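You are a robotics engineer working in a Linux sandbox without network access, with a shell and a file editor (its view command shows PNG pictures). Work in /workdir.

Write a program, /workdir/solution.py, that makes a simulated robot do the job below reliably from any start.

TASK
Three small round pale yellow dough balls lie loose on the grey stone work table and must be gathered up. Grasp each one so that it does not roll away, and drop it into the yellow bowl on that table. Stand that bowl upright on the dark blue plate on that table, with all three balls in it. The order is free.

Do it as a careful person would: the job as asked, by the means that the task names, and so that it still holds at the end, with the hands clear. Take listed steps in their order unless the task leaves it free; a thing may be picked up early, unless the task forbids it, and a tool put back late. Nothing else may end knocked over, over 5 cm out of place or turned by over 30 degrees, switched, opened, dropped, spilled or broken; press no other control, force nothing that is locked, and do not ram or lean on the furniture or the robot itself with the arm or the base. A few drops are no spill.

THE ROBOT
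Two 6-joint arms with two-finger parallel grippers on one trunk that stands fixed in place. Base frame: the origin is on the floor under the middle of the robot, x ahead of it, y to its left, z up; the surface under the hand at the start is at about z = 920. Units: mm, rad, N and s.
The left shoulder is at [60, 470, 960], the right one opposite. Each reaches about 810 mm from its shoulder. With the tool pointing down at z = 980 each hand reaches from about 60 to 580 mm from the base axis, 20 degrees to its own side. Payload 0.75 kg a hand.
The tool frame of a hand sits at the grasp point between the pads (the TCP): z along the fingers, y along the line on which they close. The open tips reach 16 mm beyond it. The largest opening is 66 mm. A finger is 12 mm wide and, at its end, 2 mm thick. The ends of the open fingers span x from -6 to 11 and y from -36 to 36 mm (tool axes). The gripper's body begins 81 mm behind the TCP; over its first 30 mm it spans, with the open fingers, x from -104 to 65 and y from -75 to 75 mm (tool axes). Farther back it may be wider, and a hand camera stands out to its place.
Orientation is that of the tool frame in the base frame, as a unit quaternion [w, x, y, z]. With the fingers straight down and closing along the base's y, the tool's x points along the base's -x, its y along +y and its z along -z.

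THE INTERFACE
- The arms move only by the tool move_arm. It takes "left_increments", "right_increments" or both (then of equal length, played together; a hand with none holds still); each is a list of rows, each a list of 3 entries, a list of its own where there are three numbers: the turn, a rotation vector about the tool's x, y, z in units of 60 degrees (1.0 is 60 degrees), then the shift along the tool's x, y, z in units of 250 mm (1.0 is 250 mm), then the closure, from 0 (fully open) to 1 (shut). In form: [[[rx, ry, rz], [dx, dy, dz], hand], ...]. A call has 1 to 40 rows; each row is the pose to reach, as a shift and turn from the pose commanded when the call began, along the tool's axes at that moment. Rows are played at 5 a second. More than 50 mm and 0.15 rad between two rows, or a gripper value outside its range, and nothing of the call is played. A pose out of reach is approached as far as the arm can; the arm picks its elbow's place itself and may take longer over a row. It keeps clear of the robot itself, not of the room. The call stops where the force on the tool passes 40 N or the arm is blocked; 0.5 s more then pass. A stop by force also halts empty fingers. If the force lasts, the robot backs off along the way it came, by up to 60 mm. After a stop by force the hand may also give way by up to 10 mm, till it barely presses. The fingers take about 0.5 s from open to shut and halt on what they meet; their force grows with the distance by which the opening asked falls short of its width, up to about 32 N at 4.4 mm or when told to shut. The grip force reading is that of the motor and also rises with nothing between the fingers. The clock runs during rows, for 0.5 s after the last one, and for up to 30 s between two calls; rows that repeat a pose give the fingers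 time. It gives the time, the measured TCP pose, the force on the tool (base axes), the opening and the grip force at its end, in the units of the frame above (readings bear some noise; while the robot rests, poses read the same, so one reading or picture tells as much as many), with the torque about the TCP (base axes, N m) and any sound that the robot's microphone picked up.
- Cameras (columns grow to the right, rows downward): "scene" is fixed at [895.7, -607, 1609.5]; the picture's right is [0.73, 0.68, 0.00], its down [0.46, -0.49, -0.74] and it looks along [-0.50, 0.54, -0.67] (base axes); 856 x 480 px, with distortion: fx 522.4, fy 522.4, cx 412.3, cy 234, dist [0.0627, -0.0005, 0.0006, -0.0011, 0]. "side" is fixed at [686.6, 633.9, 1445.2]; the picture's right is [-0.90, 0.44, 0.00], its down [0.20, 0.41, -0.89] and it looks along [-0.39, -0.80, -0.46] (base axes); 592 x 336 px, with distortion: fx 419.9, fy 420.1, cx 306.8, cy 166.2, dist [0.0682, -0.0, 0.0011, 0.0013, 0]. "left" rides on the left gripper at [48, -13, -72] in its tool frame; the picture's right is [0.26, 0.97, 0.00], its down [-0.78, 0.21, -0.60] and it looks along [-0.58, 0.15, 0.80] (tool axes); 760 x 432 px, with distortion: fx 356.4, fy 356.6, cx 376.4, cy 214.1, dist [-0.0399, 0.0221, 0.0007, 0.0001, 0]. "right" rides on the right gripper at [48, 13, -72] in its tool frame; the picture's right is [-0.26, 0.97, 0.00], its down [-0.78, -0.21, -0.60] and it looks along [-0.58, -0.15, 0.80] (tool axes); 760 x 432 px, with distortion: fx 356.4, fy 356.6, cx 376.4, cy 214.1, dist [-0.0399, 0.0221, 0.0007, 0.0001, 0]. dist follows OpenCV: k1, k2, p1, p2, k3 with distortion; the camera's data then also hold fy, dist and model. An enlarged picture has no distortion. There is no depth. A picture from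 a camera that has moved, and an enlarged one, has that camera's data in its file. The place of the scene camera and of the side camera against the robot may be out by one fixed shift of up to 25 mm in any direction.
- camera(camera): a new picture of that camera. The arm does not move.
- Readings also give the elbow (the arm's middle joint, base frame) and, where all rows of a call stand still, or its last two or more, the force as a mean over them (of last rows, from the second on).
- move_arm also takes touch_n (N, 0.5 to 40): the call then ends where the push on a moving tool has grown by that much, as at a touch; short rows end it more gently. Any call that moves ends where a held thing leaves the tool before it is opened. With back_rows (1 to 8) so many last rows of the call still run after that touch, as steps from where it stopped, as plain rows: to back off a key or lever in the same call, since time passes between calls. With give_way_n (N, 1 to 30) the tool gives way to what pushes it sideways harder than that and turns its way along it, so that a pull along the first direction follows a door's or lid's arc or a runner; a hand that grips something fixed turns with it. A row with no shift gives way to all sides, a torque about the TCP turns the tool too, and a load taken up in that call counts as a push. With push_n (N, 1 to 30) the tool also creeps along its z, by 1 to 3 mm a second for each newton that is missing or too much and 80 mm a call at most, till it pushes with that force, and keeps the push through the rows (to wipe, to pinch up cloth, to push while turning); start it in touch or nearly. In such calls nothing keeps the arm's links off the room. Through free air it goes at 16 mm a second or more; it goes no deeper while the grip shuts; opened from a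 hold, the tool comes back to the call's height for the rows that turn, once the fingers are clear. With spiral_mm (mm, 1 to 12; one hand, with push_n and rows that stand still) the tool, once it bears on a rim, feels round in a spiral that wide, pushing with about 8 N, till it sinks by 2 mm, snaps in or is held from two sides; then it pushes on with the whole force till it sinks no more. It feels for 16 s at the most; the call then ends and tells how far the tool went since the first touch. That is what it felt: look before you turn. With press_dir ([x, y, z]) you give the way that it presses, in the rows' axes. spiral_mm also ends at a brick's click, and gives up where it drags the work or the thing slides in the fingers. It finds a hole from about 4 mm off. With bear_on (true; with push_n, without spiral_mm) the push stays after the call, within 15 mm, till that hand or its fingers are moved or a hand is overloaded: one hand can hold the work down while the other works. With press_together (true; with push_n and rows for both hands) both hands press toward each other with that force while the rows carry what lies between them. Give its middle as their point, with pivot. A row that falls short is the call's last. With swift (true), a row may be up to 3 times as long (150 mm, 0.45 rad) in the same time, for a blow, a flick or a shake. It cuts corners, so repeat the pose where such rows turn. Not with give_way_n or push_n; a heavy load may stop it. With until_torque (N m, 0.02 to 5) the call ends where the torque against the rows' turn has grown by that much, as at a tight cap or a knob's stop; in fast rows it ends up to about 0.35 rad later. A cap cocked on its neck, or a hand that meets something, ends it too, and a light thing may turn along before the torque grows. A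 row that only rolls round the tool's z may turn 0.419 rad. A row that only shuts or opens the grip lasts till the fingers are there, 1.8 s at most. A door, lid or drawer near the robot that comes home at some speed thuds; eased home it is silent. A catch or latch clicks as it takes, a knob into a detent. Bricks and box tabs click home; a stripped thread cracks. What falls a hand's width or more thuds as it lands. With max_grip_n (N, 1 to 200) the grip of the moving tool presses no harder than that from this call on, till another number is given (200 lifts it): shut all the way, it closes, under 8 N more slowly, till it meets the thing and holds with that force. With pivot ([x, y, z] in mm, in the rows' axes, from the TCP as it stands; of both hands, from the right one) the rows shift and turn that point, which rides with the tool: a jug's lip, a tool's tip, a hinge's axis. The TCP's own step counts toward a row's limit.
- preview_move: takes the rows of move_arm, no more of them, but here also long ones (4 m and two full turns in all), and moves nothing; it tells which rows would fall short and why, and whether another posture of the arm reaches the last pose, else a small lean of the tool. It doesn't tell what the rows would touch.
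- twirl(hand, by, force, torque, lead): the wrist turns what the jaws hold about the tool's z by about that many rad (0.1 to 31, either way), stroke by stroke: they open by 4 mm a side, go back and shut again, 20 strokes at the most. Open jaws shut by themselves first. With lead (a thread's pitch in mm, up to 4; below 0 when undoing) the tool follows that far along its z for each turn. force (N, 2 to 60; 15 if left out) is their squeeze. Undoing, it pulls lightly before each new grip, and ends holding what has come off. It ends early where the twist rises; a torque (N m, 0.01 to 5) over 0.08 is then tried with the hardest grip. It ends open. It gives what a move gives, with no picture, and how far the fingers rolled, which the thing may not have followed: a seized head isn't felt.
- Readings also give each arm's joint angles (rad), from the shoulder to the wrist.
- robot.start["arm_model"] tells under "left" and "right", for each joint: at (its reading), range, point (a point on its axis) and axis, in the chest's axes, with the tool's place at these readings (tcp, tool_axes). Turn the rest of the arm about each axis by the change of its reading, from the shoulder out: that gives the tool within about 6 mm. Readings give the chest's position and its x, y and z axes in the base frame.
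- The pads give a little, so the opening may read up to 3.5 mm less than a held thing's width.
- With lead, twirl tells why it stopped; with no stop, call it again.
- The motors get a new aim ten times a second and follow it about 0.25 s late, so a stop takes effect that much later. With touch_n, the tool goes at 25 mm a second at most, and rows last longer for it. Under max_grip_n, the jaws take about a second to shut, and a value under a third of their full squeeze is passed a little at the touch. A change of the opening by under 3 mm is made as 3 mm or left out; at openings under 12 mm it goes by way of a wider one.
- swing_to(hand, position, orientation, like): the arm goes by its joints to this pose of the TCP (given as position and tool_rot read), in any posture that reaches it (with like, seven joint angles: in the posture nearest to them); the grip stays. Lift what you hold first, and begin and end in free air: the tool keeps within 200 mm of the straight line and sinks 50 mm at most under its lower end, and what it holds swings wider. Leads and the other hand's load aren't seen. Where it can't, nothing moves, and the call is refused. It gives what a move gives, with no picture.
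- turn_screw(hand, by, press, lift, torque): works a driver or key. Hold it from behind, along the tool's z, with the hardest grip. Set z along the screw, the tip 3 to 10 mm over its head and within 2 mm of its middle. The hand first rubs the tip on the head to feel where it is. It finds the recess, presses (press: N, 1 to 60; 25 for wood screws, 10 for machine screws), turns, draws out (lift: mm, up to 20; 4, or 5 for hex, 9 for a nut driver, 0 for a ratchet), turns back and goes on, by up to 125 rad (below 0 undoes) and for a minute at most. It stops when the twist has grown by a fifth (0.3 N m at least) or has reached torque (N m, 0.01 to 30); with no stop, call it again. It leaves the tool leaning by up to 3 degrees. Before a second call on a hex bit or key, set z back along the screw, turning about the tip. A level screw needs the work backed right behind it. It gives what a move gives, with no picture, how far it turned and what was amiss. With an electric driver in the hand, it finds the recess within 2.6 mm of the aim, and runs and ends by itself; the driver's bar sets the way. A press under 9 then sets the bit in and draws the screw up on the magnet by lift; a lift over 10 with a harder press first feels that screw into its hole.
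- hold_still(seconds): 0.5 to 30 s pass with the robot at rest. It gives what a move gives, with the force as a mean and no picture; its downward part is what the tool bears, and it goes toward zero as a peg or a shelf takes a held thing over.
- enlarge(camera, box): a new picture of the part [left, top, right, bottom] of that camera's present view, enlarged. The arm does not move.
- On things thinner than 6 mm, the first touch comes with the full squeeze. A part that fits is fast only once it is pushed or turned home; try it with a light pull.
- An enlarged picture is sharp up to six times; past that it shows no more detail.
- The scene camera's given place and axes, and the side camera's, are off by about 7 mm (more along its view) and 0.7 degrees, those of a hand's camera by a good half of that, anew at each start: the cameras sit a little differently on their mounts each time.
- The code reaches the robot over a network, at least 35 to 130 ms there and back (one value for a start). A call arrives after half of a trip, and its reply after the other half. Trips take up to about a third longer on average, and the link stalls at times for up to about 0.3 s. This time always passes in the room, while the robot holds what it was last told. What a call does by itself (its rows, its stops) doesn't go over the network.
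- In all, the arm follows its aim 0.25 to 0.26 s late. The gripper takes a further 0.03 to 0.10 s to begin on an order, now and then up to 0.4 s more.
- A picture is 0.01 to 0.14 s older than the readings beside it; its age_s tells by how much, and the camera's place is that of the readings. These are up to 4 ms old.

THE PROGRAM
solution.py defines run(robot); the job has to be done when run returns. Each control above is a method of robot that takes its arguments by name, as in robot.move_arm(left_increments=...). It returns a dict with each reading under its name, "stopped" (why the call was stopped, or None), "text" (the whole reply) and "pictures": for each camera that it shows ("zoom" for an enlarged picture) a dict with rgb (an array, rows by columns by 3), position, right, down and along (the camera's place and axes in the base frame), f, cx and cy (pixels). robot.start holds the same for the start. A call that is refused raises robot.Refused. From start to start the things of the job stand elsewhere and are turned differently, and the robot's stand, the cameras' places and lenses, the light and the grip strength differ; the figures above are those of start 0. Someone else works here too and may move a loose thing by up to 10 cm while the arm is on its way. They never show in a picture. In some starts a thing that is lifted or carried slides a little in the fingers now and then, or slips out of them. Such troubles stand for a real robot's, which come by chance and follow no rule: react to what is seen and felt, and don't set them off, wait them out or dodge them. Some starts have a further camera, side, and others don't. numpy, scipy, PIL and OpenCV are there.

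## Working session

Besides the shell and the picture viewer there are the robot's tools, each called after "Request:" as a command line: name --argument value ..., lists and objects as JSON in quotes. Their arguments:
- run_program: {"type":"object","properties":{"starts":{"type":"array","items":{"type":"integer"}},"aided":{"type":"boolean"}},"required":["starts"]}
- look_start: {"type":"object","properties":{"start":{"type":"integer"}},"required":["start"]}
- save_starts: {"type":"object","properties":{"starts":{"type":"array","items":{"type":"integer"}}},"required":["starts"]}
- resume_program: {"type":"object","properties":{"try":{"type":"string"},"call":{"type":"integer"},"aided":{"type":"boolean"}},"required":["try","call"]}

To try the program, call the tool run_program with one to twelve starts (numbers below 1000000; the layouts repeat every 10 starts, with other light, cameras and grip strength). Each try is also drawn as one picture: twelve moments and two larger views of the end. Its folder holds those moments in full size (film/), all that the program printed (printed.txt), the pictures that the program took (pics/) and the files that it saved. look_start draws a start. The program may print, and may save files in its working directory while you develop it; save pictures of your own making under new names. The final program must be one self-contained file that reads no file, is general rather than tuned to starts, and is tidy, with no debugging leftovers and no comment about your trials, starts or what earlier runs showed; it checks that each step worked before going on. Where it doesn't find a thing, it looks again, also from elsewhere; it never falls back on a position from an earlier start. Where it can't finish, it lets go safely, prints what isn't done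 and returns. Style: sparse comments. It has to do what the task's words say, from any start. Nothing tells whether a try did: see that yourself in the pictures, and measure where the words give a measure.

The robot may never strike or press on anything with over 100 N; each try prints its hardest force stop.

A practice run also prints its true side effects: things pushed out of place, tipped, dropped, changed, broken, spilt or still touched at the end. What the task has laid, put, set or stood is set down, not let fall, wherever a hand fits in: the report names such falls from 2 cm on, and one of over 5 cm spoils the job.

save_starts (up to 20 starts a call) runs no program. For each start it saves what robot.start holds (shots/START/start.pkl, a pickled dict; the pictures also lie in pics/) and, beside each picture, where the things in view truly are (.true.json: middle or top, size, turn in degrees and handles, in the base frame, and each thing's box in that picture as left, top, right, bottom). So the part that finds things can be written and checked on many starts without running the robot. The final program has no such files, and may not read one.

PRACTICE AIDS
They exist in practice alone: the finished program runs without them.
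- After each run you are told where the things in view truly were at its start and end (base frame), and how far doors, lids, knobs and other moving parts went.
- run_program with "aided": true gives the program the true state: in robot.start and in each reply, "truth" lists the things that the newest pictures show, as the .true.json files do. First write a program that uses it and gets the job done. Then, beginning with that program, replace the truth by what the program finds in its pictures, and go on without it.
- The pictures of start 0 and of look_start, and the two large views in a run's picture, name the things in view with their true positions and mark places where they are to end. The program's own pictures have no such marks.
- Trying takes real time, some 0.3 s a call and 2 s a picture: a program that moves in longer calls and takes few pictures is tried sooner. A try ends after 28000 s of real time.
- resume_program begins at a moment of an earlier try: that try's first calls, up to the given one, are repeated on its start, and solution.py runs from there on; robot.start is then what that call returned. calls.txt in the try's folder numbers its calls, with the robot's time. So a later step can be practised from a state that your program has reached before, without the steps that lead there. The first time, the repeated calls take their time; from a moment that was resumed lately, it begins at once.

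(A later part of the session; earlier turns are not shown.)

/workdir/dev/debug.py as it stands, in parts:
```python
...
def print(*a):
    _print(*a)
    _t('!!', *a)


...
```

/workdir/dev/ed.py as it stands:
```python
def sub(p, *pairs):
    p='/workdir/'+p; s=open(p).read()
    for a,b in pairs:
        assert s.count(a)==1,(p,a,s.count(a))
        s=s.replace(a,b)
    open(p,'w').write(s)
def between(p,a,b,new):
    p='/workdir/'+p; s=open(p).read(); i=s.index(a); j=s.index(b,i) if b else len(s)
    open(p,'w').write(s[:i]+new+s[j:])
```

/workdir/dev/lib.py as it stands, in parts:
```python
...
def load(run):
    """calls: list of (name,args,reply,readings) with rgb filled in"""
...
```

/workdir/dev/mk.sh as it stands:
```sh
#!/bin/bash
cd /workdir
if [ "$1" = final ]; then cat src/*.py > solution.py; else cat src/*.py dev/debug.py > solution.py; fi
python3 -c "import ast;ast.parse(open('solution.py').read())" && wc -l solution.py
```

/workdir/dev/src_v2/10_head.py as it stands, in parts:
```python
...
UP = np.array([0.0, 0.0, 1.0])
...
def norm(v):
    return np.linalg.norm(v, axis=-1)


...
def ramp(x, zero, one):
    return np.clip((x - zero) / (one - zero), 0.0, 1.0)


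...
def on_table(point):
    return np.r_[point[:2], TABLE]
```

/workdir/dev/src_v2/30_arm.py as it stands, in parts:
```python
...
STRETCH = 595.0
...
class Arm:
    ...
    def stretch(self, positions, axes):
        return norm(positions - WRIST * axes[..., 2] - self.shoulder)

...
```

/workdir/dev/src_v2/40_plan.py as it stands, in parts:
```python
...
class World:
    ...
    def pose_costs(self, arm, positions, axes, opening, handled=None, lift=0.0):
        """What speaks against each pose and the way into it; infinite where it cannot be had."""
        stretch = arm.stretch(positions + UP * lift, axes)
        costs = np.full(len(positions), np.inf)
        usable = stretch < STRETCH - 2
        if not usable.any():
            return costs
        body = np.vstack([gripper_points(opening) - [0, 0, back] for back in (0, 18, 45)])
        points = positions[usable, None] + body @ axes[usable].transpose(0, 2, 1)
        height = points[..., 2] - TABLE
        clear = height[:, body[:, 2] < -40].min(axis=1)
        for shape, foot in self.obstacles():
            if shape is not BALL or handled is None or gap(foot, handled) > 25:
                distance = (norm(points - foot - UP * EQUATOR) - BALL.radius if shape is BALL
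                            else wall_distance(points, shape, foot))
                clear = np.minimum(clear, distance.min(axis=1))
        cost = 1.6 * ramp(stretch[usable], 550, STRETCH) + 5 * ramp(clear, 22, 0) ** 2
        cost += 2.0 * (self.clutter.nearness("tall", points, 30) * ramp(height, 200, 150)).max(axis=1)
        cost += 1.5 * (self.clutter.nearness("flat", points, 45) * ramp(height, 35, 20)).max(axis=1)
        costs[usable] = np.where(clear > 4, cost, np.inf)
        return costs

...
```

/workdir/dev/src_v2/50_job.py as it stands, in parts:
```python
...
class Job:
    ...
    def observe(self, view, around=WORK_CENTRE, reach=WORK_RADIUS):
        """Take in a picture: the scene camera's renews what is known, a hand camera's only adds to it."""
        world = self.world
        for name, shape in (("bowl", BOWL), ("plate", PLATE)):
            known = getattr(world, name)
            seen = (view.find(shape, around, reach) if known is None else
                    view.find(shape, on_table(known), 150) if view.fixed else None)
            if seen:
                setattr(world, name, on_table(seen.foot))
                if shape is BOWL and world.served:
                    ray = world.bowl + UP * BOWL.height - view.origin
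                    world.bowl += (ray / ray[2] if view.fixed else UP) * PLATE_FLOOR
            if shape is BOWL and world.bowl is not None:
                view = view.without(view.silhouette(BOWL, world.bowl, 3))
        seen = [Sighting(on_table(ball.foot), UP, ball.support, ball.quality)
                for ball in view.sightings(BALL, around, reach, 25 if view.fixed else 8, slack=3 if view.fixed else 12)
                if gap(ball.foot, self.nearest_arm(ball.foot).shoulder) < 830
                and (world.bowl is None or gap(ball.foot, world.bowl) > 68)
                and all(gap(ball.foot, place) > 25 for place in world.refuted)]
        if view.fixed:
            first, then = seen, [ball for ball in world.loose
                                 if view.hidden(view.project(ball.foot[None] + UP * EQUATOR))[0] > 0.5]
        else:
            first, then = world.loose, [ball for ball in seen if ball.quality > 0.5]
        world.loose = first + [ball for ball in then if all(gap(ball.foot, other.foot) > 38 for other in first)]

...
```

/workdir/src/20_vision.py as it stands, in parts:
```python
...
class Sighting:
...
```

View /workdir/runs/009_start18/film.png

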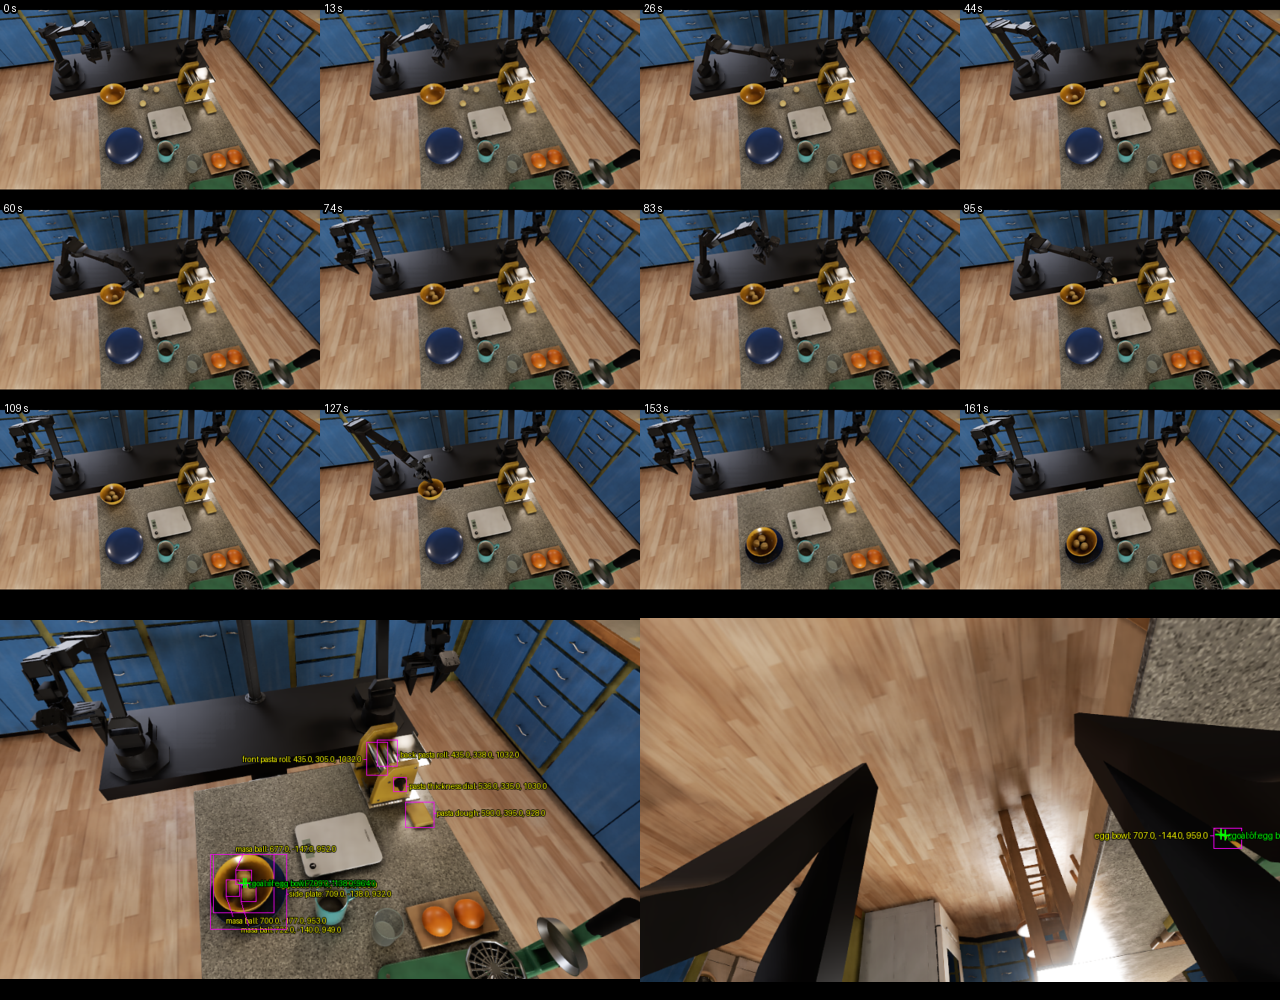

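```bash
cd /workdir/dev && python3 - <<'EOF'
from ed import *
sub('src/50_job.py',
("seen = [Sighting(on_table(ball.foot), UP, ball.support, ball.quality)","seen = [replace(ball, foot=on_table(ball.foot))"))
EOF
python3 - <<'EOF'
import pickle, numpy as np
from scipy.spatial.transform import Rotation as R
L=pickle.load(open('/workdir/runs/009_start18/log.pkl','rb'))
sh=np.array([60,-470,960.])
print(L[0][2]['arm_model']['right']['point'][1])
sh=np.array(L[0][2]['arm_model']['right']['point'][1])+[0,0,960]
for i,(n,k,o) in enumerate(L):
    if n=='move_arm' and 94<=i<=112:
        p=np.array(o['right_position']); ax=R.from_quat(np.roll(o['right_tool_rot'],-1)).as_matrix()
        print(i,len(k.get('right_increments',[])),p,'str %.0f'%np.linalg.norm(p-200*ax[:,2]-sh),o['right_force'],o['right_joint angles'],o['stopped'], [ (t['centre']) for t in o.get('truth',[]) if 'bowl' in t['name']])
print(L[97][2]['text'])
EOF
sed -n 1,32p ../runs/009_start11/trace.txt | cut -c1-220; sed -n 55,72p ../runs/009_start13/trace.txt | cut -c1-220
```

```text
[60.0, -470.0, 0.0]
94 2 [ 308.3 -158.5 1005.9] str 357 [-0.2, 1.9, -14.3] [0.833, -0.185, 0.0, 2.077, 0.208, 0.674, -0.937] None [[375.0, -164.0, 990.0]]
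97 29 [ 638.1 -112.6 1010.9] str 592 [13.9, 7.5, 4.8] [0.511, 0.808, 0.0, 0.625, 0.166, 1.038, -0.883] stopped in row 29 (right hand): the force on the tool passed its limit at 40 N (the readings are from after the stop); the commanded pose is now the measured one [[703.0, -139.0, 1001.0]]
98 1 [ 639.  -111.6 1015.6] str 593 [-17.3, -8.4, -13.5] [0.511, 0.812, 0.0, 0.609, 0.168, 1.042, -0.876] None [[704.0, -138.0, 1006.0]]
100 4 [ 637.  -113.1 1014.9] str 590 [-32.7, -17.2, -14.0] [0.51, 0.787, 0.0, 0.658, 0.178, 1.014, -0.885] stopped in row 3 (right hand): the force on the tool passed its limit at 40 N (the readings are from after the stop); the commanded pose is now the measured one [[702.0, -140.0, 1005.0]]
101 1 [ 638.5 -113.5 1002.4] str 584 [-14.4, -7.5, -5.7] [0.508, 0.773, 0.0, 0.73, 0.185, 0.946, -0.913] stopped in row 1 (right hand): the force on the tool passed its limit at 40 N (the readings are from after the stop); the commanded pose is now the measured one [[704.0, -140.0, 993.0]]
102 1 [ 637.8 -114.1 1002.3] str 584 [24.6, 14.1, -3.0] [0.508, 0.768, 0.0, 0.738, 0.185, 0.944, -0.92] None [[704.0, -141.0, 994.0]]
103 3 [ 637.3 -115.8  999.9] str 582 [1.6, -0.3, -1.2] [0.506, 0.759, 0.0, 0.761, 0.188, 0.93, -0.92] stopped in row 3 (right hand): the force on the tool passed its limit at 40 N (the readings are from after the stop); the commanded pose is now the measured one [[703.0, -143.0, 991.0]]
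104 1 [ 637.4 -117.4 1001.5] str 582 [-1.2, -0.7, -12.0] [0.503, 0.761, 0.0, 0.754, 0.192, 0.941, -0.916] None [[703.0, -145.0, 992.0]]
105 2 [ 638.3 -118.1 1003.3] str 583 [-21.7, -11.5, -7.3] [0.503, 0.761, 0.0, 0.747, 0.185, 0.944, -0.918] None [[704.0, -145.0, 994.0]]
106 3 [ 639.2 -117.6 1000.2] str 582 [2.4, 2.2, 3.2] [0.503, 0.761, 0.0, 0.761, 0.187, 0.927, -0.923] None [[705.0, -145.0, 991.0]]
107 7 [ 638.  -117.1  972.8] str 574 [7.9, 3.8, 5.1] [0.503, 0.761, 0.0, 0.85, 0.202, 0.845, -0.946] None [[704.0, -145.0, 965.0]]
108 1 [ 638.6 -116.8  972.4] str 573 [13.6, 6.9, -1.3] [0.504, 0.761, 0.0, 0.855, 0.202, 0.833, -0.948] None [[705.0, -145.0, 965.0]]
109 2 [ 639.2 -116.6  972.7] str 573 [26.0, 15.6, 3.5] [0.504, 0.759, 0.0, 0.857, 0.202, 0.827, -0.948] None [[707.0, -144.0, 959.0]]
110 5 [ 607.7 -143.9 1023.1] str 547 [13.2, 7.4, -1.7] [0.487, 0.543, 0.0, 1.08, 0.222, 0.803, -0.984] None [[707.0, -144.0, 959.0]]
111 2 [ 607.5 -143.8 1023.2] str 547 [3.3, 1.7, 2.6] [0.487, 0.543, 0.0, 1.08, 0.222, 0.805, -0.986] None [[707.0, -144.0, 959.0]]
112 19 [ 306.9 -475.  1163.3] str 452 [11.0, 2.6, 8.5] [-0.037, -0.435, 0.0, 1.656, 0.021, 1.733, -0.021] None [[707.0, -144.0, 959.0]]
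clock: 134.4
left_position: [306.6, 470.0, 1162.9]
left_tool_rot: [0.091, 0.0, 0.996, -0.001]
left_force: [-0.4, 0.3, 0.6]
left_torque: [-0.01, 0.02, 0.02]
left_width: 66.0
left_grasp_force: 0.2
left_joint angles: [-0.002, -0.433, 0.0, 1.656, 0.002, 1.737, -0.002]
left_elbow: [-12.0, 469.9, 1257.1]
right_position: [638.1, -112.6, 1010.9]
right_tool_rot: [0.338, -0.592, 0.732, 0.02]
right_force: [13.9, 7.5, 4.8]
right_torque: [-0.25, 0.51, 0.1]
right_width: 3.1
right_grasp_force: 22.5
right_joint angles: [0.511, 0.808, 0.0, 0.625, 0.166, 1.038, -0.883]
right_elbow: [285.0, -344.0, 1123.8]
right joints allow a turn about the tool's z of: [3.84, -2.094]
chest position: [-0.1, 0.1, 959.9]
chest axes: [[1.0, 0.0, -0.0001], [0.0, 1.0, 0.0], [0.0001, 0.0, 1.0]]
stops so far: 1, the hardest at 40 N
stopped in row 29 (right hand): the force on the tool passed its limit at 40 N (the readings are from after the stop); the commanded pose is now the measured one
== let_go after #0 t=0
== survey after #0 t=0
   #1 left go [ 310.   470.1 1160. ] miss [0.6 0.9 0.6] 0.3deg tilt 10 w 66.0 F [12.2  0.7 11.4]
   #2 right go [ 310.  -469.9 1160. ] miss [-2.3  0.1  2.4] 0.3deg tilt 10 w 66.0 F [ 9.3  1.3 10.8]
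      #3 camera {'camera': 'scene'}
      find scene bowl [ 369.  -126.9  920. ] d [-151.  -126.9    0. ] q 0.90 sup 0.79 lean 3 err [-2.  11.1  0. ]
      find scene plate [ 530.2 -264.   920. ] d [  10.2 -264.     0. ] q 0.81 sup 0.80 lean 1 err [ 2.2 13.   0. ]
      loose [552.2 -18.7] q0.00 [408.7  -8.7] q0.00 [555.5  81.2] q0.00 inside shift [0. 0. 0.]
   #4 right go [ 302.1 -201.2 1150. ] miss [ 4.  -0.6 -1.7] 0.1deg tilt 10 w 66.0 F [ -7.9  -9.9 -12.3]
      #5 camera {'camera': 'right'}
      find hand bowl [ 373.9 -148.9  923.8] d [  4.8 -22.    3.8] q 0.81 sup 0.76 lean 2 err [  2.9 -10.9   3.8]
      #6 camera {'camera': 'scene'}
      find scene bowl [ 369.1 -126.6  920. ] d [0.1 0.3 0. ] q 0.92 sup 0.80 lean 3 err [-1.9 11.4  0. ]
      find scene plate [ 530.2 -264.   920. ] d [-0.  0.  0.] q 0.80 sup 0.79 lean 1 err [ 2.2 13.   0. ]
      loose [552.4 -18.6] q0.00 [408.6  -8.7] q0.00 [555.5  81.3] q0.00 inside shift [0. 0. 0.]
      loose [556.2 -36.4] q0.00 [412.4 -26.6] q0.00 [559.3  63.4] q0.00 inside shift [  3.7 -17.9  -0.1]
== pick_ball after #6 t=8 right [556.2 -36.4 920. ]
   #7 right go [ 480.9 -102.2 1150. ] miss [-54.1 -47.2  -3.2] 0.3deg tilt 10 w 66.0 F [-11.5 -10.4  -9.1]
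      #8 camera {'camera': 'right'}
      find hand ball [551.9 -38.2 924.4] d [-4.2 -1.8  4.4] q 0.97 sup 0.97 lean 1 err [ -2.1 -10.2   4.4]
      loose [556.2 -36.4] q0.00 [412.4 -26.6] q0.00 [559.3  63.4] q0.00 inside shift [  3.7 -17.9  -0.1]
   #9 right opening (60.0,) {} -> 60.0 grip 0.0
   #10 right go [ 497.2 -122.  1013.5] miss [-1.5  2.   1.4] 0.4deg tilt 40 w 60.0 F [3.2 2.7 7.3]
      #11 camera {'camera': 'right'}
      find hand ball [551.6 -30.1 914.3] d [-2.4  7.3 -5.7] q 0.85 sup 0.85 lean 1 err [-2.4 -2.1 -5.7]
   #12 right go [529.1 -63.6 981.2] miss [-1.9  0.2 -3.6] 0.4deg tilt 40 w 60.0 F [-16.3 -13.1  -2.7]
      #13 camera {'camera': 'right'}
      find hand ball None near [551.6 -30.1 914.3]
!! Looking again: a ball was lost from sight.
== let_go after #13 t=18
   #15 right opening (66.0,) {} -> 66.0 grip 0.1
== survey after #15 t=21
      loose [463.8  -2.1] q0.00 [533.1  22.4] q0.00 [398.   82.4] q0.00 inside shift [  1.6 -24.4  -2.5]
   #30 right go [ 268.8 -161.2 1150. ] miss [-1.   0.9 -0.6] 0.2deg tilt 10 w 66.1 F [ -7.1 -11.7 -12.4]
      #31 camera {'camera': 'right'}
      find hand bowl [341.8 -74.8 929.2] d [16.9  3.7  9.2] q 0.98 sup 0.90 lean 2 err [ 8.8 -1.8  9.2]
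      #32 camera {'camera': 'scene'}
      find scene bowl [324.9 -78.5 920. ] d [ 0.1 -0.1  0. ] q 1.00 sup 0.66 lean 4 err [-8.1 -5.5  0. ]
      find scene plate [ 507.8 -176.2  920. ] d [-0.  0.  0.] q 0.80 sup 0.78 lean 2 err [-1.2 -6.2  0. ]
      loose [463.5  -2. ] q0.00 [535.6  20.9] q0.00 [398.   82.4] q0.00 inside shift [  1.6 -24.4  -2.5]
      loose [463.5  -2. ] q0.00 [535.6  20.9] q0.00 [398.   82.4] q0.00 inside [ 12. -12.] shift [  1.6 -24.4  -2.5]
== pick_ball after #32 t=48 left [398.   82.4 920. ]
   #33 right go [ 310.1 -469.9 1160. ] miss [-0.3 -0.2  1.4] 0.4deg tilt 10 w 66.1 F [-7.8  1.  -8.2]
   #34 left go [ 332.3  157.8 1150. ] miss [-0.7 -0.3 -0.6] 0.5deg tilt 10 w 66.1 F [-10.6  13.  -12.5]
      #35 camera {'camera': 'left'}
      find hand ball None near [398.   82.4 920. ]
!! Looking again: a ball is not where it was seen.
== let_go after #35 t=57
== survey after #35 t=57
   #36 left go [ 310.1  470.1 1160. ] miss [0.1 0.8 2. ] 0.2deg tilt 10 w 66.1 F [10.1 -1.5  7.8]
```

```bash
cd /workdir/dev && cat > moves.py <<'EOF'
import pickle, sys, numpy as np
for run in sys.argv[1:]:
    L=pickle.load(open(f'{run}/log.pkl','rb'))
    last={}
    print(run)
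    for i,(n,k,o) in enumerate(L):
        T=o.get('truth') or []
        P={}
        for t in T:
            for w in ('ball','bowl','plate'):
                if w in t['name']: P.setdefault(w,[]).append(np.array(t['centre']))
        for w,ps in P.items():
            for p in ps:
                if w in last and all(np.linalg.norm(p-q)>6 for q in last[w]) and p[2]<(940 if w!='bowl' else 953): print('  ',i,n,w,p)
            last.setdefault(w,[]); last[w]=(last[w]+ps)[-400:]
EOF
python3 moves.py ../runs/009_start1*; sed -n 72,95p ../runs/009_start13/trace.txt | cut -c1-220; ls ../runs/009_start13/pics | head -30
```

```text
../runs/009_start10
../runs/009_start11
   12 move_arm ball [605.  -1. 935.]
   14 move_arm ball [620.   6. 935.]
../runs/009_start13
../runs/009_start14
../runs/009_start15
../runs/009_start18
../runs/009_start19
   92 move_arm bowl [352.  57. 952.]
   #36 left go [ 310.1  470.1 1160. ] miss [0.1 0.8 2. ] 0.2deg tilt 10 w 66.1 F [10.1 -1.5  7.8]
      #37 camera {'camera': 'scene'}
      find scene bowl [324.8 -78.2 920. ] d [-0.1  0.3  0. ] q 1.00 sup 0.68 lean 4 err [-8.2 -5.2  0. ]
      find scene plate [ 507.8 -176.2  920. ] d [ 0. -0.  0.] q 0.80 sup 0.78 lean 2 err [-1.2 -6.2  0. ]
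      loose [535.4  21.1] q0.00 [463.6  -2. ] q0.00 inside [ 12. -12.] shift [  1.6 -24.4  -2.5]
   #38 right go [ 268.8 -161.1 1150. ] miss [-0.   1.6 -0.9] 0.2deg tilt 10 w 66.1 F [ -7.7 -12.9 -13.6]
      #39 camera {'camera': 'right'}
      find hand bowl [342.2 -74.2 928.5] d [17.4  4.   8.5] q 0.95 sup 0.90 lean 2 err [ 9.2 -1.2  8.5]
      #40 camera {'camera': 'scene'}
      find scene bowl [324.7 -78.4 920. ] d [-0.1 -0.2  0. ] q 1.00 sup 0.67 lean 4 err [-8.3 -5.4  0. ]
      find scene plate [ 507.7 -176.2  920. ] d [-0.  0.  0.] q 0.79 sup 0.78 lean 2 err [-1.3 -6.2  0. ]
      loose [463.6  -1.5] q0.00 [535.6  20.9] q0.00 inside [ 12. -12.] shift [  1.6 -24.4  -2.5]
      loose [463.6  -1.5] q0.00 [535.6  20.9] q0.00 inside [ 12. -12.] shift [  1.6 -24.4  -2.5]
== pick_ball after #40 t=64 left [463.6  -1.5 920. ]
   #41 right go [ 310.1 -469.9 1160. ] miss [-1.2 -0.1  0.7] 0.1deg tilt 10 w 66.1 F [ -7.3   0.9 -11.6]
   #42 left go [ 398.6   74.5 1150. ] miss [-23.   25.5  -1.6] 0.5deg tilt 10 w 66.1 F [-15.9  19.  -16.8]
      #43 camera {'camera': 'left'}
      find hand ball [466.    5.5 938.5] d [ 2.4  7.  18.5] q 1.00 sup 1.00 lean 1 err [ 3.   1.5 18.5]
      loose [463.6  -1.5] q0.00 [535.6  20.9] q0.00 inside [ 12. -12.] shift [  1.6 -24.4  -2.5]
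   #44 left opening (60.0,) {} -> 59.9 grip 0.0
   #45 left go [ 426.    83.1 1027. ] miss [-1.2 -0.3 -2.7] 0.7deg tilt 32 w 59.9 F [ 0.8 -3.1  6.4]
      #46 camera {'camera': 'left'}
      find hand ball [462.9   2.4 923.5] d [-1.9  0.4  3.5] q 0.92 sup 0.90 lean 1 err [-0.1 -1.6  3.5]
   #47 left go [448.8  31.9 995.4] miss [-0.5  0.7 -0.1] 0.4deg tilt 32 w 59.9 F [-13.1  13.3  -1.6]
000_left.json
000_left.png
000_right.json
000_right.png
000_scene.json
000_scene.png
000_side.json
000_side.png
003_scene.json
003_scene.png
005_right.json
005_right.png
006_scene.json
006_scene.png
010_left.json
010_left.png
014_left.json
014_left.png
016_left.json
016_left.png
018_left.json
018_left.png
020_left.json
020_left.png
024_scene.json
024_scene.png
026_left.json
026_left.png
034_scene.json
034_scene.png
```

```bash
cd /workdir/dev && python3 - <<'EOF'
from ed import *
sub('src/40_plan.py',
("cost = 1.6 * ramp(stretch[usable], 550, STRETCH) + 5 * ramp(clear, 22, 0) ** 2",
 "cost = np.interp(stretch[usable], [550, 575, STRETCH], [0, 0.9, 3]) + 5 * ramp(clear, 22, 0) ** 2"))
EOF
cd .. && dev/mk.sh && cat dev/t19.py && cd dev && timeout 500 python3 t19.py 2>&1 | tail -30
```

```text
1307 solution.py
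from lib import *
import time
for s in range(10):
    T=truth(s); st=pickle.load(open(f'/workdir/shots/{s}/start.pkl','rb'))
    link=Link(types.SimpleNamespace(start=st)); A=[Arm(link,h) for h in HANDS]
    w=World(bowl=feet(T,'bowl')[0],plate=feet(T,'plate')[0]); v=View(st['pictures']['scene'],fixed=True); w.clutter=Clutter(v,w.obstacles())
    for extra in (0,40,80):
      w2=replace(w,plate=w.plate+extra*heading(bearing(w.plate-A[1].shoulder)))
      for a in A:
        t=time.time(); p=w2.plan_rim(a)
        if p:
            q=w2.plan_stand(a,p,w.bowl); away=bearing(w.bowl-a.shoulder)
            lean=np.degrees(np.arccos((q.axes@p.axes.T)[2,2])) if q else -1
            print(s,extra,a.hand,'d %.0f cost %.2f side %.0f swing %.0f'%(gap(w2.plate,a.shoulder),p.cost,np.degrees((bearing(p.offset)-away+np.pi)%(2*np.pi)-np.pi),np.degrees(np.arcsin(p.axes[2,0]/np.cos(WALL_SLOPE)))),'stand %.2f lean %.0f'%(q.cost if q else -1,lean),'%.1fs'%(time.time()-t))
1 80 right d 586 cost 0.08 side 147 swing -0 stand 0.00 lean 0 0.4s
2 0 right d 617 cost 0.21 side -146 swing -10 stand 0.00 lean 0 0.3s
2 40 right d 657 cost 0.81 side -161 swing -10 stand 0.48 lean 6 0.3s
2 80 right d 697 cost 2.05 side -128 swing -30 stand 0.88 lean 6 0.2s
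3 0 left d 782 cost 7.47 side 125 swing -40 stand 5.11 lean 17 0.1s
3 0 right d 540 cost 0.01 side -117 swing 0 stand 0.00 lean 0 0.5s
3 40 left d 784 cost 7.67 side 125 swing -40 stand 5.30 lean 17 0.1s
3 40 right d 580 cost 0.16 side -131 swing -10 stand 0.00 lean 0 0.4s
3 80 left d 788 cost 8.09 side 125 swing -40 stand 6.03 lean 17 0.1s
3 80 right d 620 cost 0.37 side -146 swing -10 stand 0.00 lean 0 0.4s
4 0 right d 551 cost 2.03 side -132 swing 0 stand 0.00 lean 0 0.5s
4 40 right d 591 cost 2.08 side -147 swing 0 stand 0.00 lean 0 0.5s
4 80 right d 631 cost 2.39 side 161 swing -10 stand 0.08 lean 0 0.4s
5 0 right d 581 cost 0.16 side -131 swing -10 stand 0.00 lean 0 0.5s
5 40 right d 621 cost 0.32 side -146 swing -10 stand 0.00 lean 0 0.4s
5 80 right d 661 cost 0.94 side -130 swing -20 stand 0.39 lean 6 0.4s
6 0 right d 580 cost 2.07 side 147 swing -0 stand 0.00 lean 0 0.5s
6 40 right d 620 cost 2.21 side -146 swing -10 stand 0.00 lean 0 0.4s
6 80 right d 660 cost 2.88 side -161 swing -10 stand 0.57 lean 6 0.3s
7 0 right d 531 cost 0.01 side 117 swing -0 stand 0.00 lean 0 0.5s
7 40 right d 571 cost 0.03 side 132 swing -0 stand 0.00 lean 0 0.5s
7 80 right d 611 cost 0.16 side 162 swing -0 stand 0.00 lean 0 0.4s
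8 0 right d 729 cost 3.45 side -128 swing -30 stand 2.27 lean 12 0.2s
8 40 right d 769 cost 5.94 side 110 swing -40 stand 3.88 lean 17 0.2s
9 0 left d 750 cost 6.62 side 125 swing -40 stand 2.42 lean 12 0.2s
9 0 right d 607 cost 2.16 side -162 swing 0 stand 0.00 lean 0 0.4s
9 40 left d 753 cost 6.81 side 125 swing -40 stand 2.73 lean 12 0.1s
9 40 right d 647 cost 2.64 side -146 swing -10 stand 0.43 lean 6 0.3s
9 80 left d 758 cost 7.17 side 110 swing -40 stand 3.18 lean 17 0.1s
9 80 right d 687 cost 3.67 side -145 swing -20 stand 1.06 lean 6 0.2s
```

Request:
run_program --starts '[28,20,21,22,23,24,25,26,27,29,12,16]' --aided true

```text
start 28: the program ran to its end; ended at 172 s after 111 calls; force stops 0; side effects: none; picture: runs/010_start28/film.png
truly, at the start (base frame, mm): masa ball middle [383.0, 114.0, 935.0], turned 126.0 degrees; egg bowl middle [381.0, -162.0, 950.0], turned -90.0 degrees; masa ball middle [352.0, 47.0, 935.0], turned 3.0 degrees; masa ball middle [472.0, 6.0, 935.0], turned 115.0 degrees; side plate middle [709.0, -138.0, 932.0], turned -77.0 degrees; front pasta roll middle [435.0, 305.0, 1032.0], turned to 0.0 degrees (shut 0.0, open 360.0); pasta roller crank middle [302.0, 338.0, 972.0], turned to 0.0 degrees (shut 0.0, open 360.0); back pasta roll middle [435.0, 338.0, 1032.0], turned to 0.0 degrees (shut 0.0, open 360.0); pasta thickness dial middle [536.0, 335.0, 1030.0], turned to -0.0 degrees (shut 0.0, open 180.0); kitchen scale middle [630.0, 125.0, 929.0], turned 0.0 degrees
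truly, at the end (base frame, mm): masa ball middle [725.0, -173.0, 952.0], turned 45.0 degrees; egg bowl middle [711.0, -142.0, 959.0], turned -107.0 degrees; masa ball middle [684.0, -154.0, 949.0], turned 23.0 degrees; masa ball middle [724.0, -135.0, 949.0], turned 109.0 degrees; side plate middle [709.0, -138.0, 932.0], turned -77.0 degrees; back pasta roll middle [435.0, 338.0, 1032.0], turned to 0.0 degrees (shut 0.0, open 360.0); pasta roller crank middle [302.0, 338.0, 972.0], turned to 0.0 degrees (shut 0.0, open 360.0); front pasta roll middle [435.0, 305.0, 1032.0], turned to 0.0 degrees (shut 0.0, open 360.0); pasta thickness dial middle [536.0, 335.0, 1030.0], turned to -0.0 degrees (shut 0.0, open 180.0); pasta dough middle [590.0, 395.0, 928.0], turned 0.0 degrees
truly, parts that move: front pasta roll turns from 0 (shut) to 360 (open) degrees: 0 at the start, 0 to 0 on the way, 0 at the end; pasta roller crank turns from 0 (shut) to 360 (open) degrees: 0 at the start, 0 to 0 on the way, 0 at the end; back pasta roll turns from 0 (shut) to 360 (open) degrees: 0 at the start, 0 to 0 on the way, 0 at the end; pasta thickness dial turns from 0 (shut) to 180 (open) degrees: -0 at the start, -0 to -0 on the way, -0 at the end; kitchen scale tare button slides from 0 (shut) to 2 (open) mm: -0 at the start, -0 to -0 on the way, -0 at the end

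start 20: the program ran to its end; ended at 163 s after 112 calls; force stops 0; side effects: none; picture: runs/010_start20/film.png
truly, at the start (base frame, mm): masa ball middle [514.0, 135.0, 935.0], turned -22.0 degrees; egg bowl middle [336.0, -103.0, 950.0], turned -135.0 degrees; masa ball middle [400.0, 53.0, 935.0], turned -40.0 degrees; masa ball middle [552.0, 30.0, 935.0], turned 136.0 degrees; side plate middle [545.0, -284.0, 932.0], turned 161.0 degrees
truly, at the end (base frame, mm): masa ball middle [535.0, -317.0, 952.0], turned -23.0 degrees; egg bowl middle [550.0, -285.0, 959.0], turned -171.0 degrees; masa ball middle [535.0, -254.0, 952.0], turned 169.0 degrees; masa ball middle [561.0, -289.0, 949.0], turned 115.0 degrees; side plate middle [545.0, -284.0, 932.0], turned 161.0 degrees
truly, parts that move: pasta roller crank turns from 0 (shut) to 360 (open) degrees: 0 at the start, 0 to 0 on the way, 0 at the end; kitchen scale tare button slides from 0 (shut) to 2 (open) mm: -0 at the start, -0 to -0 on the way, -0 at the end; front pasta roll turns from 0 (shut) to 360 (open) degrees: 0 at the start, 0 to 0 on the way, 0 at the end; pasta thickness dial turns from 0 (shut) to 180 (open) degrees: -0 at the start, -0 to -0 on the way, -0 at the end; back pasta roll turns from 0 (shut) to 360 (open) degrees: 0 at the start, 0 to 0 on the way, 0 at the end

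start 21: the program ran to its end; ended at 153 s after 110 calls; force stops 0; side effects: none; picture: runs/010_start21/film.png
truly, at the start (base frame, mm): masa ball middle [559.0, 72.0, 935.0], turned 27.0 degrees; egg bowl middle [371.0, -138.0, 950.0], turned -135.0 degrees; masa ball middle [409.0, -18.0, 935.0], turned -125.0 degrees; masa ball middle [554.0, -28.0, 935.0], turned 90.0 degrees; side plate middle [528.0, -277.0, 932.0], turned 153.0 degrees; pasta roller crank middle [665.0, 309.0, 972.0], turned to 0.0 degrees (shut 0.0, open 360.0)
truly, at the end (base frame, mm): masa ball middle [510.0, -257.0, 952.0], turned -30.0 degrees; egg bowl middle [527.0, -282.0, 959.0], turned -155.0 degrees; masa ball middle [506.0, -297.0, 949.0], turned -171.0 degrees; masa ball middle [548.0, -284.0, 949.0], turned 60.0 degrees; side plate middle [528.0, -277.0, 932.0], turned 153.0 degrees; pasta roller crank middle [665.0, 309.0, 972.0], turned to 0.0 degrees (shut 0.0, open 360.0)
truly, parts that move: pasta roller crank turns from 0 (shut) to 360 (open) degrees: 0 at the start, 0 to 0 on the way, 0 at the end; kitchen scale tare button slides from 0 (shut) to 2 (open) mm: -0 at the start, -0 to -0 on the way, -0 at the end; front pasta roll turns from 0 (shut) to 360 (open) degrees: 0 at the start, 0 to 0 on the way, 0 at the end; pasta thickness dial turns from 0 (shut) to 180 (open) degrees: -0 at the start, -0 to -0 on the way, -0 at the end; back pasta roll turns from 0 (shut) to 360 (open) degrees: 0 at the start, 0 to 0 on the way, 0 at the end

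start 22: the program ran to its end; ended at 168 s after 111 calls; force stops 0; side effects: none; picture: runs/010_start22/film.png
truly, at the start (base frame, mm): masa ball middle [622.0, 228.0, 935.0], turned -29.0 degrees; egg bowl middle [359.0, 15.0, 950.0], turned 38.0 degrees; masa ball middle [474.0, 144.0, 935.0], turned -12.0 degrees; masa ball middle [583.0, 180.0, 935.0], turned 53.0 degrees; side plate middle [583.0, -143.0, 932.0], turned -33.0 degrees
truly, at the end (base frame, mm): masa ball middle [556.0, -147.0, 952.0], turned -125.0 degrees; egg bowl middle [590.0, -150.0, 959.0], turned 4.0 degrees; masa ball middle [593.0, -174.0, 949.0], turned -66.0 degrees; masa ball middle [598.0, -125.0, 949.0], turned -65.0 degrees; side plate middle [583.0, -143.0, 932.0], turned -33.0 degrees
truly, parts that move: front pasta roll turns from 0 (shut) to 360 (open) degrees: 0 at the start, 0 to 0 on the way, 0 at the end; back pasta roll turns from 0 (shut) to 360 (open) degrees: 0 at the start, 0 to 0 on the way, 0 at the end; pasta thickness dial turns from 0 (shut) to 180 (open) degrees: -0 at the start, -0 to -0 on the way, -0 at the end; kitchen scale tare button slides from 0 (shut) to 2 (open) mm: -0 at the start, -0 to -0 on the way, -0 at the end; pasta roller crank turns from 0 (shut) to 360 (open) degrees: 0 at the start, 0 to 0 on the way, 0 at the end

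start 23: the program ran to its end; ended at 169 s after 112 calls; force stops 0; side effects: none; picture: runs/010_start23/film.png
truly, at the start (base frame, mm): masa ball middle [534.0, 26.0, 935.0], turned 112.0 degrees; egg bowl middle [333.0, -73.0, 950.0], turned 37.0 degrees; masa ball middle [453.0, 98.0, 935.0], turned 78.0 degrees; masa ball middle [463.0, 4.0, 935.0], turned -135.0 degrees; side plate middle [509.0, -170.0, 932.0], turned -135.0 degrees
truly, at the end (base frame, mm): masa ball middle [521.0, -140.0, 952.0], turned -146.0 degrees; egg bowl middle [521.0, -169.0, 959.0], turned 5.0 degrees; masa ball middle [553.0, -165.0, 953.0], turned 0.0 degrees; masa ball middle [525.0, -191.0, 949.0], turned -163.0 degrees; side plate middle [509.0, -170.0, 932.0], turned -135.0 degrees
truly, parts that move: pasta roller crank turns from 0 (shut) to 360 (open) degrees: 0 at the start, 0 to 0 on the way, 0 at the end; front pasta roll turns from 0 (shut) to 360 (open) degrees: 0 at the start, 0 to 0 on the way, 0 at the end; back pasta roll turns from 0 (shut) to 360 (open) degrees: 0 at the start, 0 to 0 on the way, 0 at the end; pasta thickness dial turns from 0 (shut) to 180 (open) degrees: -0 at the start, -0 to -0 on the way, -0 at the end; kitchen scale tare button slides from 0 (shut) to 2 (open) mm: -0 at the start, -0 to -0 on the way, -0 at the end

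start 24: the program ran to its end; ended at 151 s after 110 calls; force stops 0; side effects: none; picture: runs/010_start24/film.png
truly, at the start (base frame, mm): masa ball middle [565.0, -5.0, 935.0], turned 126.0 degrees; egg bowl middle [416.0, -139.0, 950.0], turned 54.0 degrees; masa ball middle [477.0, -23.0, 935.0], turned 119.0 degrees; masa ball middle [623.0, -60.0, 935.0], turned 31.0 degrees; side plate middle [586.0, -307.0, 932.0], turned 165.0 degrees
truly, at the end (base frame, mm): masa ball middle [591.0, -340.0, 952.0], turned 24.0 degrees; egg bowl middle [584.0, -309.0, 959.0], turned 27.0 degrees; masa ball middle [560.0, -314.0, 949.0], turned 73.0 degrees; masa ball middle [602.0, -298.0, 952.0], turned -14.0 degrees; side plate middle [586.0, -307.0, 932.0], turned 165.0 degrees
truly, parts that move: kitchen scale tare button slides from 0 (shut) to 2 (open) mm: -0 at the start, -0 to -0 on the way, -0 at the end; front pasta roll turns from 0 (shut) to 360 (open) degrees: 0 at the start, 0 to 0 on the way, 0 at the end; pasta thickness dial turns from 0 (shut) to 180 (open) degrees: -0 at the start, -0 to -0 on the way, -0 at the end; back pasta roll turns from 0 (shut) to 360 (open) degrees: 0 at the start, 0 to 0 on the way, 0 at the end; pasta roller crank turns from 0 (shut) to 360 (open) degrees: 0 at the start, 0 to 0 on the way, 0 at the end

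start 25: the program ran to its end; ended at 171 s after 112 calls; force stops 0; side effects: none; picture: runs/010_start25/film.png
truly, at the start (base frame, mm): masa ball middle [595.0, 144.0, 935.0], turned -60.0 degrees; egg bowl middle [390.0, -118.0, 950.0], turned -39.0 degrees; masa ball middle [473.0, 25.0, 935.0], turned 115.0 degrees; masa ball middle [570.0, 23.0, 935.0], turned 73.0 degrees; side plate middle [586.0, -224.0, 932.0], turned -42.0 degrees
truly, at the end (base frame, mm): masa ball middle [616.0, -249.0, 949.0], turned -126.0 degrees; egg bowl middle [597.0, -228.0, 959.0], turned -77.0 degrees; masa ball middle [600.0, -204.0, 949.0], turned 65.0 degrees; masa ball middle [575.0, -247.0, 952.0], turned 49.0 degrees; side plate middle [586.0, -224.0, 932.0], turned -42.0 degrees
truly, parts that move: front pasta roll turns from 0 (shut) to 360 (open) degrees: 0 at the start, 0 to 0 on the way, 0 at the end; pasta roller crank turns from 0 (shut) to 360 (open) degrees: 0 at the start, 0 to 0 on the way, 0 at the end; back pasta roll turns from 0 (shut) to 360 (open) degrees: 0 at the start, 0 to 0 on the way, 0 at the end; kitchen scale tare button slides from 0 (shut) to 2 (open) mm: -0 at the start, -0 to -0 on the way, -0 at the end; pasta thickness dial turns from 0 (shut) to 180 (open) degrees: -0 at the start, -0 to -0 on the way, -0 at the end

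start 26: the program ran to its end; ended at 253 s after 152 calls; force stops 0; side effects: none; picture: runs/010_start26/film.png
truly, at the start (base frame, mm): masa ball middle [472.0, 99.0, 935.0], turned -40.0 degrees; egg bowl middle [356.0, -60.0, 950.0], turned -35.0 degrees; masa ball middle [521.0, 152.0, 935.0], turned -60.0 degrees; masa ball middle [586.0, 115.0, 935.0], turned 105.0 degrees; side plate middle [562.0, -180.0, 932.0], turned -70.0 degrees
truly, at the end (base frame, mm): masa ball middle [546.0, -148.0, 949.0], turned -114.0 degrees; egg bowl middle [550.0, -175.0, 959.0], turned -58.0 degrees; masa ball middle [515.0, -177.0, 953.0], turned -103.0 degrees; masa ball middle [548.0, -189.0, 949.0], turned 74.0 degrees; side plate middle [562.0, -180.0, 932.0], turned -71.0 degrees; pasta roller crank middle [665.0, 379.0, 972.0], turned to 0.0 degrees (shut 0.0, open 360.0)
truly, parts that move: pasta roller crank turns from 0 (shut) to 360 (open) degrees: 0 at the start, 0 to 0 on the way, 0 at the end; front pasta roll turns from 0 (shut) to 360 (open) degrees: 0 at the start, 0 to 0 on the way, 0 at the end; back pasta roll turns from 0 (shut) to 360 (open) degrees: 0 at the start, 0 to 0 on the way, 0 at the end; pasta thickness dial turns from 0 (shut) to 180 (open) degrees: -0 at the start, -0 to -0 on the way, -0 at the end; kitchen scale tare button slides from 0 (shut) to 2 (open) mm: -0 at the start, -0 to -0 on the way, -0 at the end
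Looking again: a ball was lost from sight.
Looking again: a ball was lost from sight.
Looking again: a ball was lost from sight.

start 27: the program ran to its end; ended at 186 s after 120 calls; force stops 0; side effects: none; picture: runs/010_start27/film.png
truly, at the start (base frame, mm): masa ball middle [518.0, 115.0, 935.0], turned -153.0 degrees; egg bowl middle [322.0, -105.0, 950.0], turned 40.0 degrees; masa ball middle [388.0, -2.0, 935.0], turned 149.0 degrees; masa ball middle [418.0, 63.0, 935.0], turned -127.0 degrees; side plate middle [540.0, -243.0, 932.0], turned 0.0 degrees; kitchen scale tare button middle [689.0, -139.0, 939.0], slid to -0.0 (shut 0.0, open 2.0)
truly, at the end (base frame, mm): masa ball middle [542.0, -261.0, 949.0], turned 127.0 degrees; egg bowl middle [551.0, -244.0, 959.0], turned 1.0 degrees; masa ball middle [578.0, -238.0, 949.0], turned 116.0 degrees; masa ball middle [543.0, -222.0, 952.0], turned 160.0 degrees; side plate middle [540.0, -243.0, 932.0], turned 0.0 degrees
truly, parts that move: kitchen scale tare button slides from 0 (shut) to 2 (open) mm: -0 at the start, -0 to -0 on the way, -0 at the end; pasta roller crank turns from 0 (shut) to 360 (open) degrees: 0 at the start, 0 to 0 on the way, 0 at the end; front pasta roll turns from 0 (shut) to 360 (open) degrees: 0 at the start, 0 to 0 on the way, 0 at the end; back pasta roll turns from 0 (shut) to 360 (open) degrees: 0 at the start, 0 to 0 on the way, 0 at the end; pasta thickness dial turns from 0 (shut) to 180 (open) degrees: -0 at the start, -0 to -0 on the way, -0 at the end
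Looking again: a ball is not where it was seen.

start 29: the program ran to its end; ended at 168 s after 110 calls; force stops 0; side effects: none; picture: runs/010_start29/film.png
truly, at the start (base frame, mm): masa ball middle [612.0, 263.0, 935.0], turned -112.0 degrees; egg bowl middle [364.0, 53.0, 950.0], turned -133.0 degrees; masa ball middle [438.0, 148.0, 935.0], turned 20.0 degrees; masa ball middle [532.0, 248.0, 935.0], turned 26.0 degrees; side plate middle [544.0, -103.0, 932.0], turned 36.0 degrees
truly, at the end (base frame, mm): masa ball middle [550.0, -60.0, 950.0], turned -153.0 degrees; egg bowl middle [538.0, -92.0, 959.0], turned -144.0 degrees; masa ball middle [513.0, -70.0, 952.0], turned 86.0 degrees; masa ball middle [567.0, -96.0, 949.0], turned -6.0 degrees; side plate middle [544.0, -103.0, 932.0], turned 35.0 degrees; pasta roller crank middle [665.0, 521.0, 972.0], turned to 0.0 degrees (shut 0.0, open 360.0)
truly, parts that move: pasta roller crank turns from 0 (shut) to 360 (open) degrees: 0 at the start, 0 to 0 on the way, 0 at the end; front pasta roll turns from 0 (shut) to 360 (open) degrees: 0 at the start, 0 to 0 on the way, 0 at the end; back pasta roll turns from 0 (shut) to 360 (open) degrees: 0 at the start, 0 to 0 on the way, 0 at the end; pasta thickness dial turns from 0 (shut) to 180 (open) degrees: -0 at the start, -0 to -0 on the way, -0 at the end; kitchen scale tare button slides from 0 (shut) to 2 (open) mm: -0 at the start, -0 to -0 on the way, -0 at the end

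start 12: the program ran to its end; ended at 186 s after 112 calls; force stops 0; side effects: none; picture: runs/010_start12/film.png
truly, at the start (base frame, mm): masa ball middle [622.0, 229.0, 935.0], turned -29.0 degrees; egg bowl middle [359.0, 15.0, 950.0], turned 38.0 degrees; masa ball middle [474.0, 144.0, 935.0], turned -12.0 degrees; masa ball middle [583.0, 180.0, 935.0], turned 53.0 degrees; side plate middle [583.0, -143.0, 932.0], turned -33.0 degrees
truly, at the end (base frame, mm): masa ball middle [552.0, -144.0, 953.0], turned -114.0 degrees; egg bowl middle [583.0, -148.0, 959.0], turned 9.0 degrees; masa ball middle [586.0, -172.0, 949.0], turned -58.0 degrees; masa ball middle [584.0, -122.0, 949.0], turned -50.0 degrees; side plate middle [583.0, -143.0, 932.0], turned -33.0 degrees
truly, parts that move: front pasta roll turns from 0 (shut) to 360 (open) degrees: 0 at the start, 0 to 0 on the way, 0 at the end; pasta roller crank turns from 0 (shut) to 360 (open) degrees: 0 at the start, 0 to 0 on the way, 0 at the end; back pasta roll turns from 0 (shut) to 360 (open) degrees: 0 at the start, 0 to 0 on the way, 0 at the end; kitchen scale tare button slides from 0 (shut) to 2 (open) mm: -0 at the start, -0 to -0 on the way, -0 at the end; pasta thickness dial turns from 0 (shut) to 180 (open) degrees: -0 at the start, -0 to -0 on the way, -0 at the end

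start 16: the program ran to its end; ended at 173 s after 113 calls; force stops 0; side effects: none; picture: runs/010_start16/film.png
truly, at the start (base frame, mm): masa ball middle [472.0, 99.0, 935.0], turned -40.0 degrees; egg bowl middle [356.0, -60.0, 950.0], turned -35.0 degrees; masa ball middle [521.0, 152.0, 935.0], turned -60.0 degrees; masa ball middle [586.0, 115.0, 935.0], turned 105.0 degrees; side plate middle [562.0, -180.0, 932.0], turned -70.0 degrees
truly, at the end (base frame, mm): masa ball middle [547.0, -200.0, 949.0], turned -113.0 degrees; egg bowl middle [549.0, -177.0, 959.0], turned -57.0 degrees; masa ball middle [550.0, -152.0, 949.0], turned -97.0 degrees; masa ball middle [513.0, -173.0, 953.0], turned 77.0 degrees; side plate middle [562.0, -180.0, 932.0], turned -71.0 degrees; pasta roller crank middle [665.0, 379.0, 972.0], turned to 0.0 degrees (shut 0.0, open 360.0)
truly, parts that move: pasta roller crank turns from 0 (shut) to 360 (open) degrees: 0 at the start, 0 to 0 on the way, 0 at the end; front pasta roll turns from 0 (shut) to 360 (open) degrees: 0 at the start, 0 to 0 on the way, 0 at the end; back pasta roll turns from 0 (shut) to 360 (open) degrees: 0 at the start, 0 to 0 on the way, 0 at the end; pasta thickness dial turns from 0 (shut) to 180 (open) degrees: -0 at the start, -0 to -0 on the way, -0 at the end; kitchen scale tare button slides from 0 (shut) to 2 (open) mm: -0 at the start, -0 to -0 on the way, -0 at the end
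```

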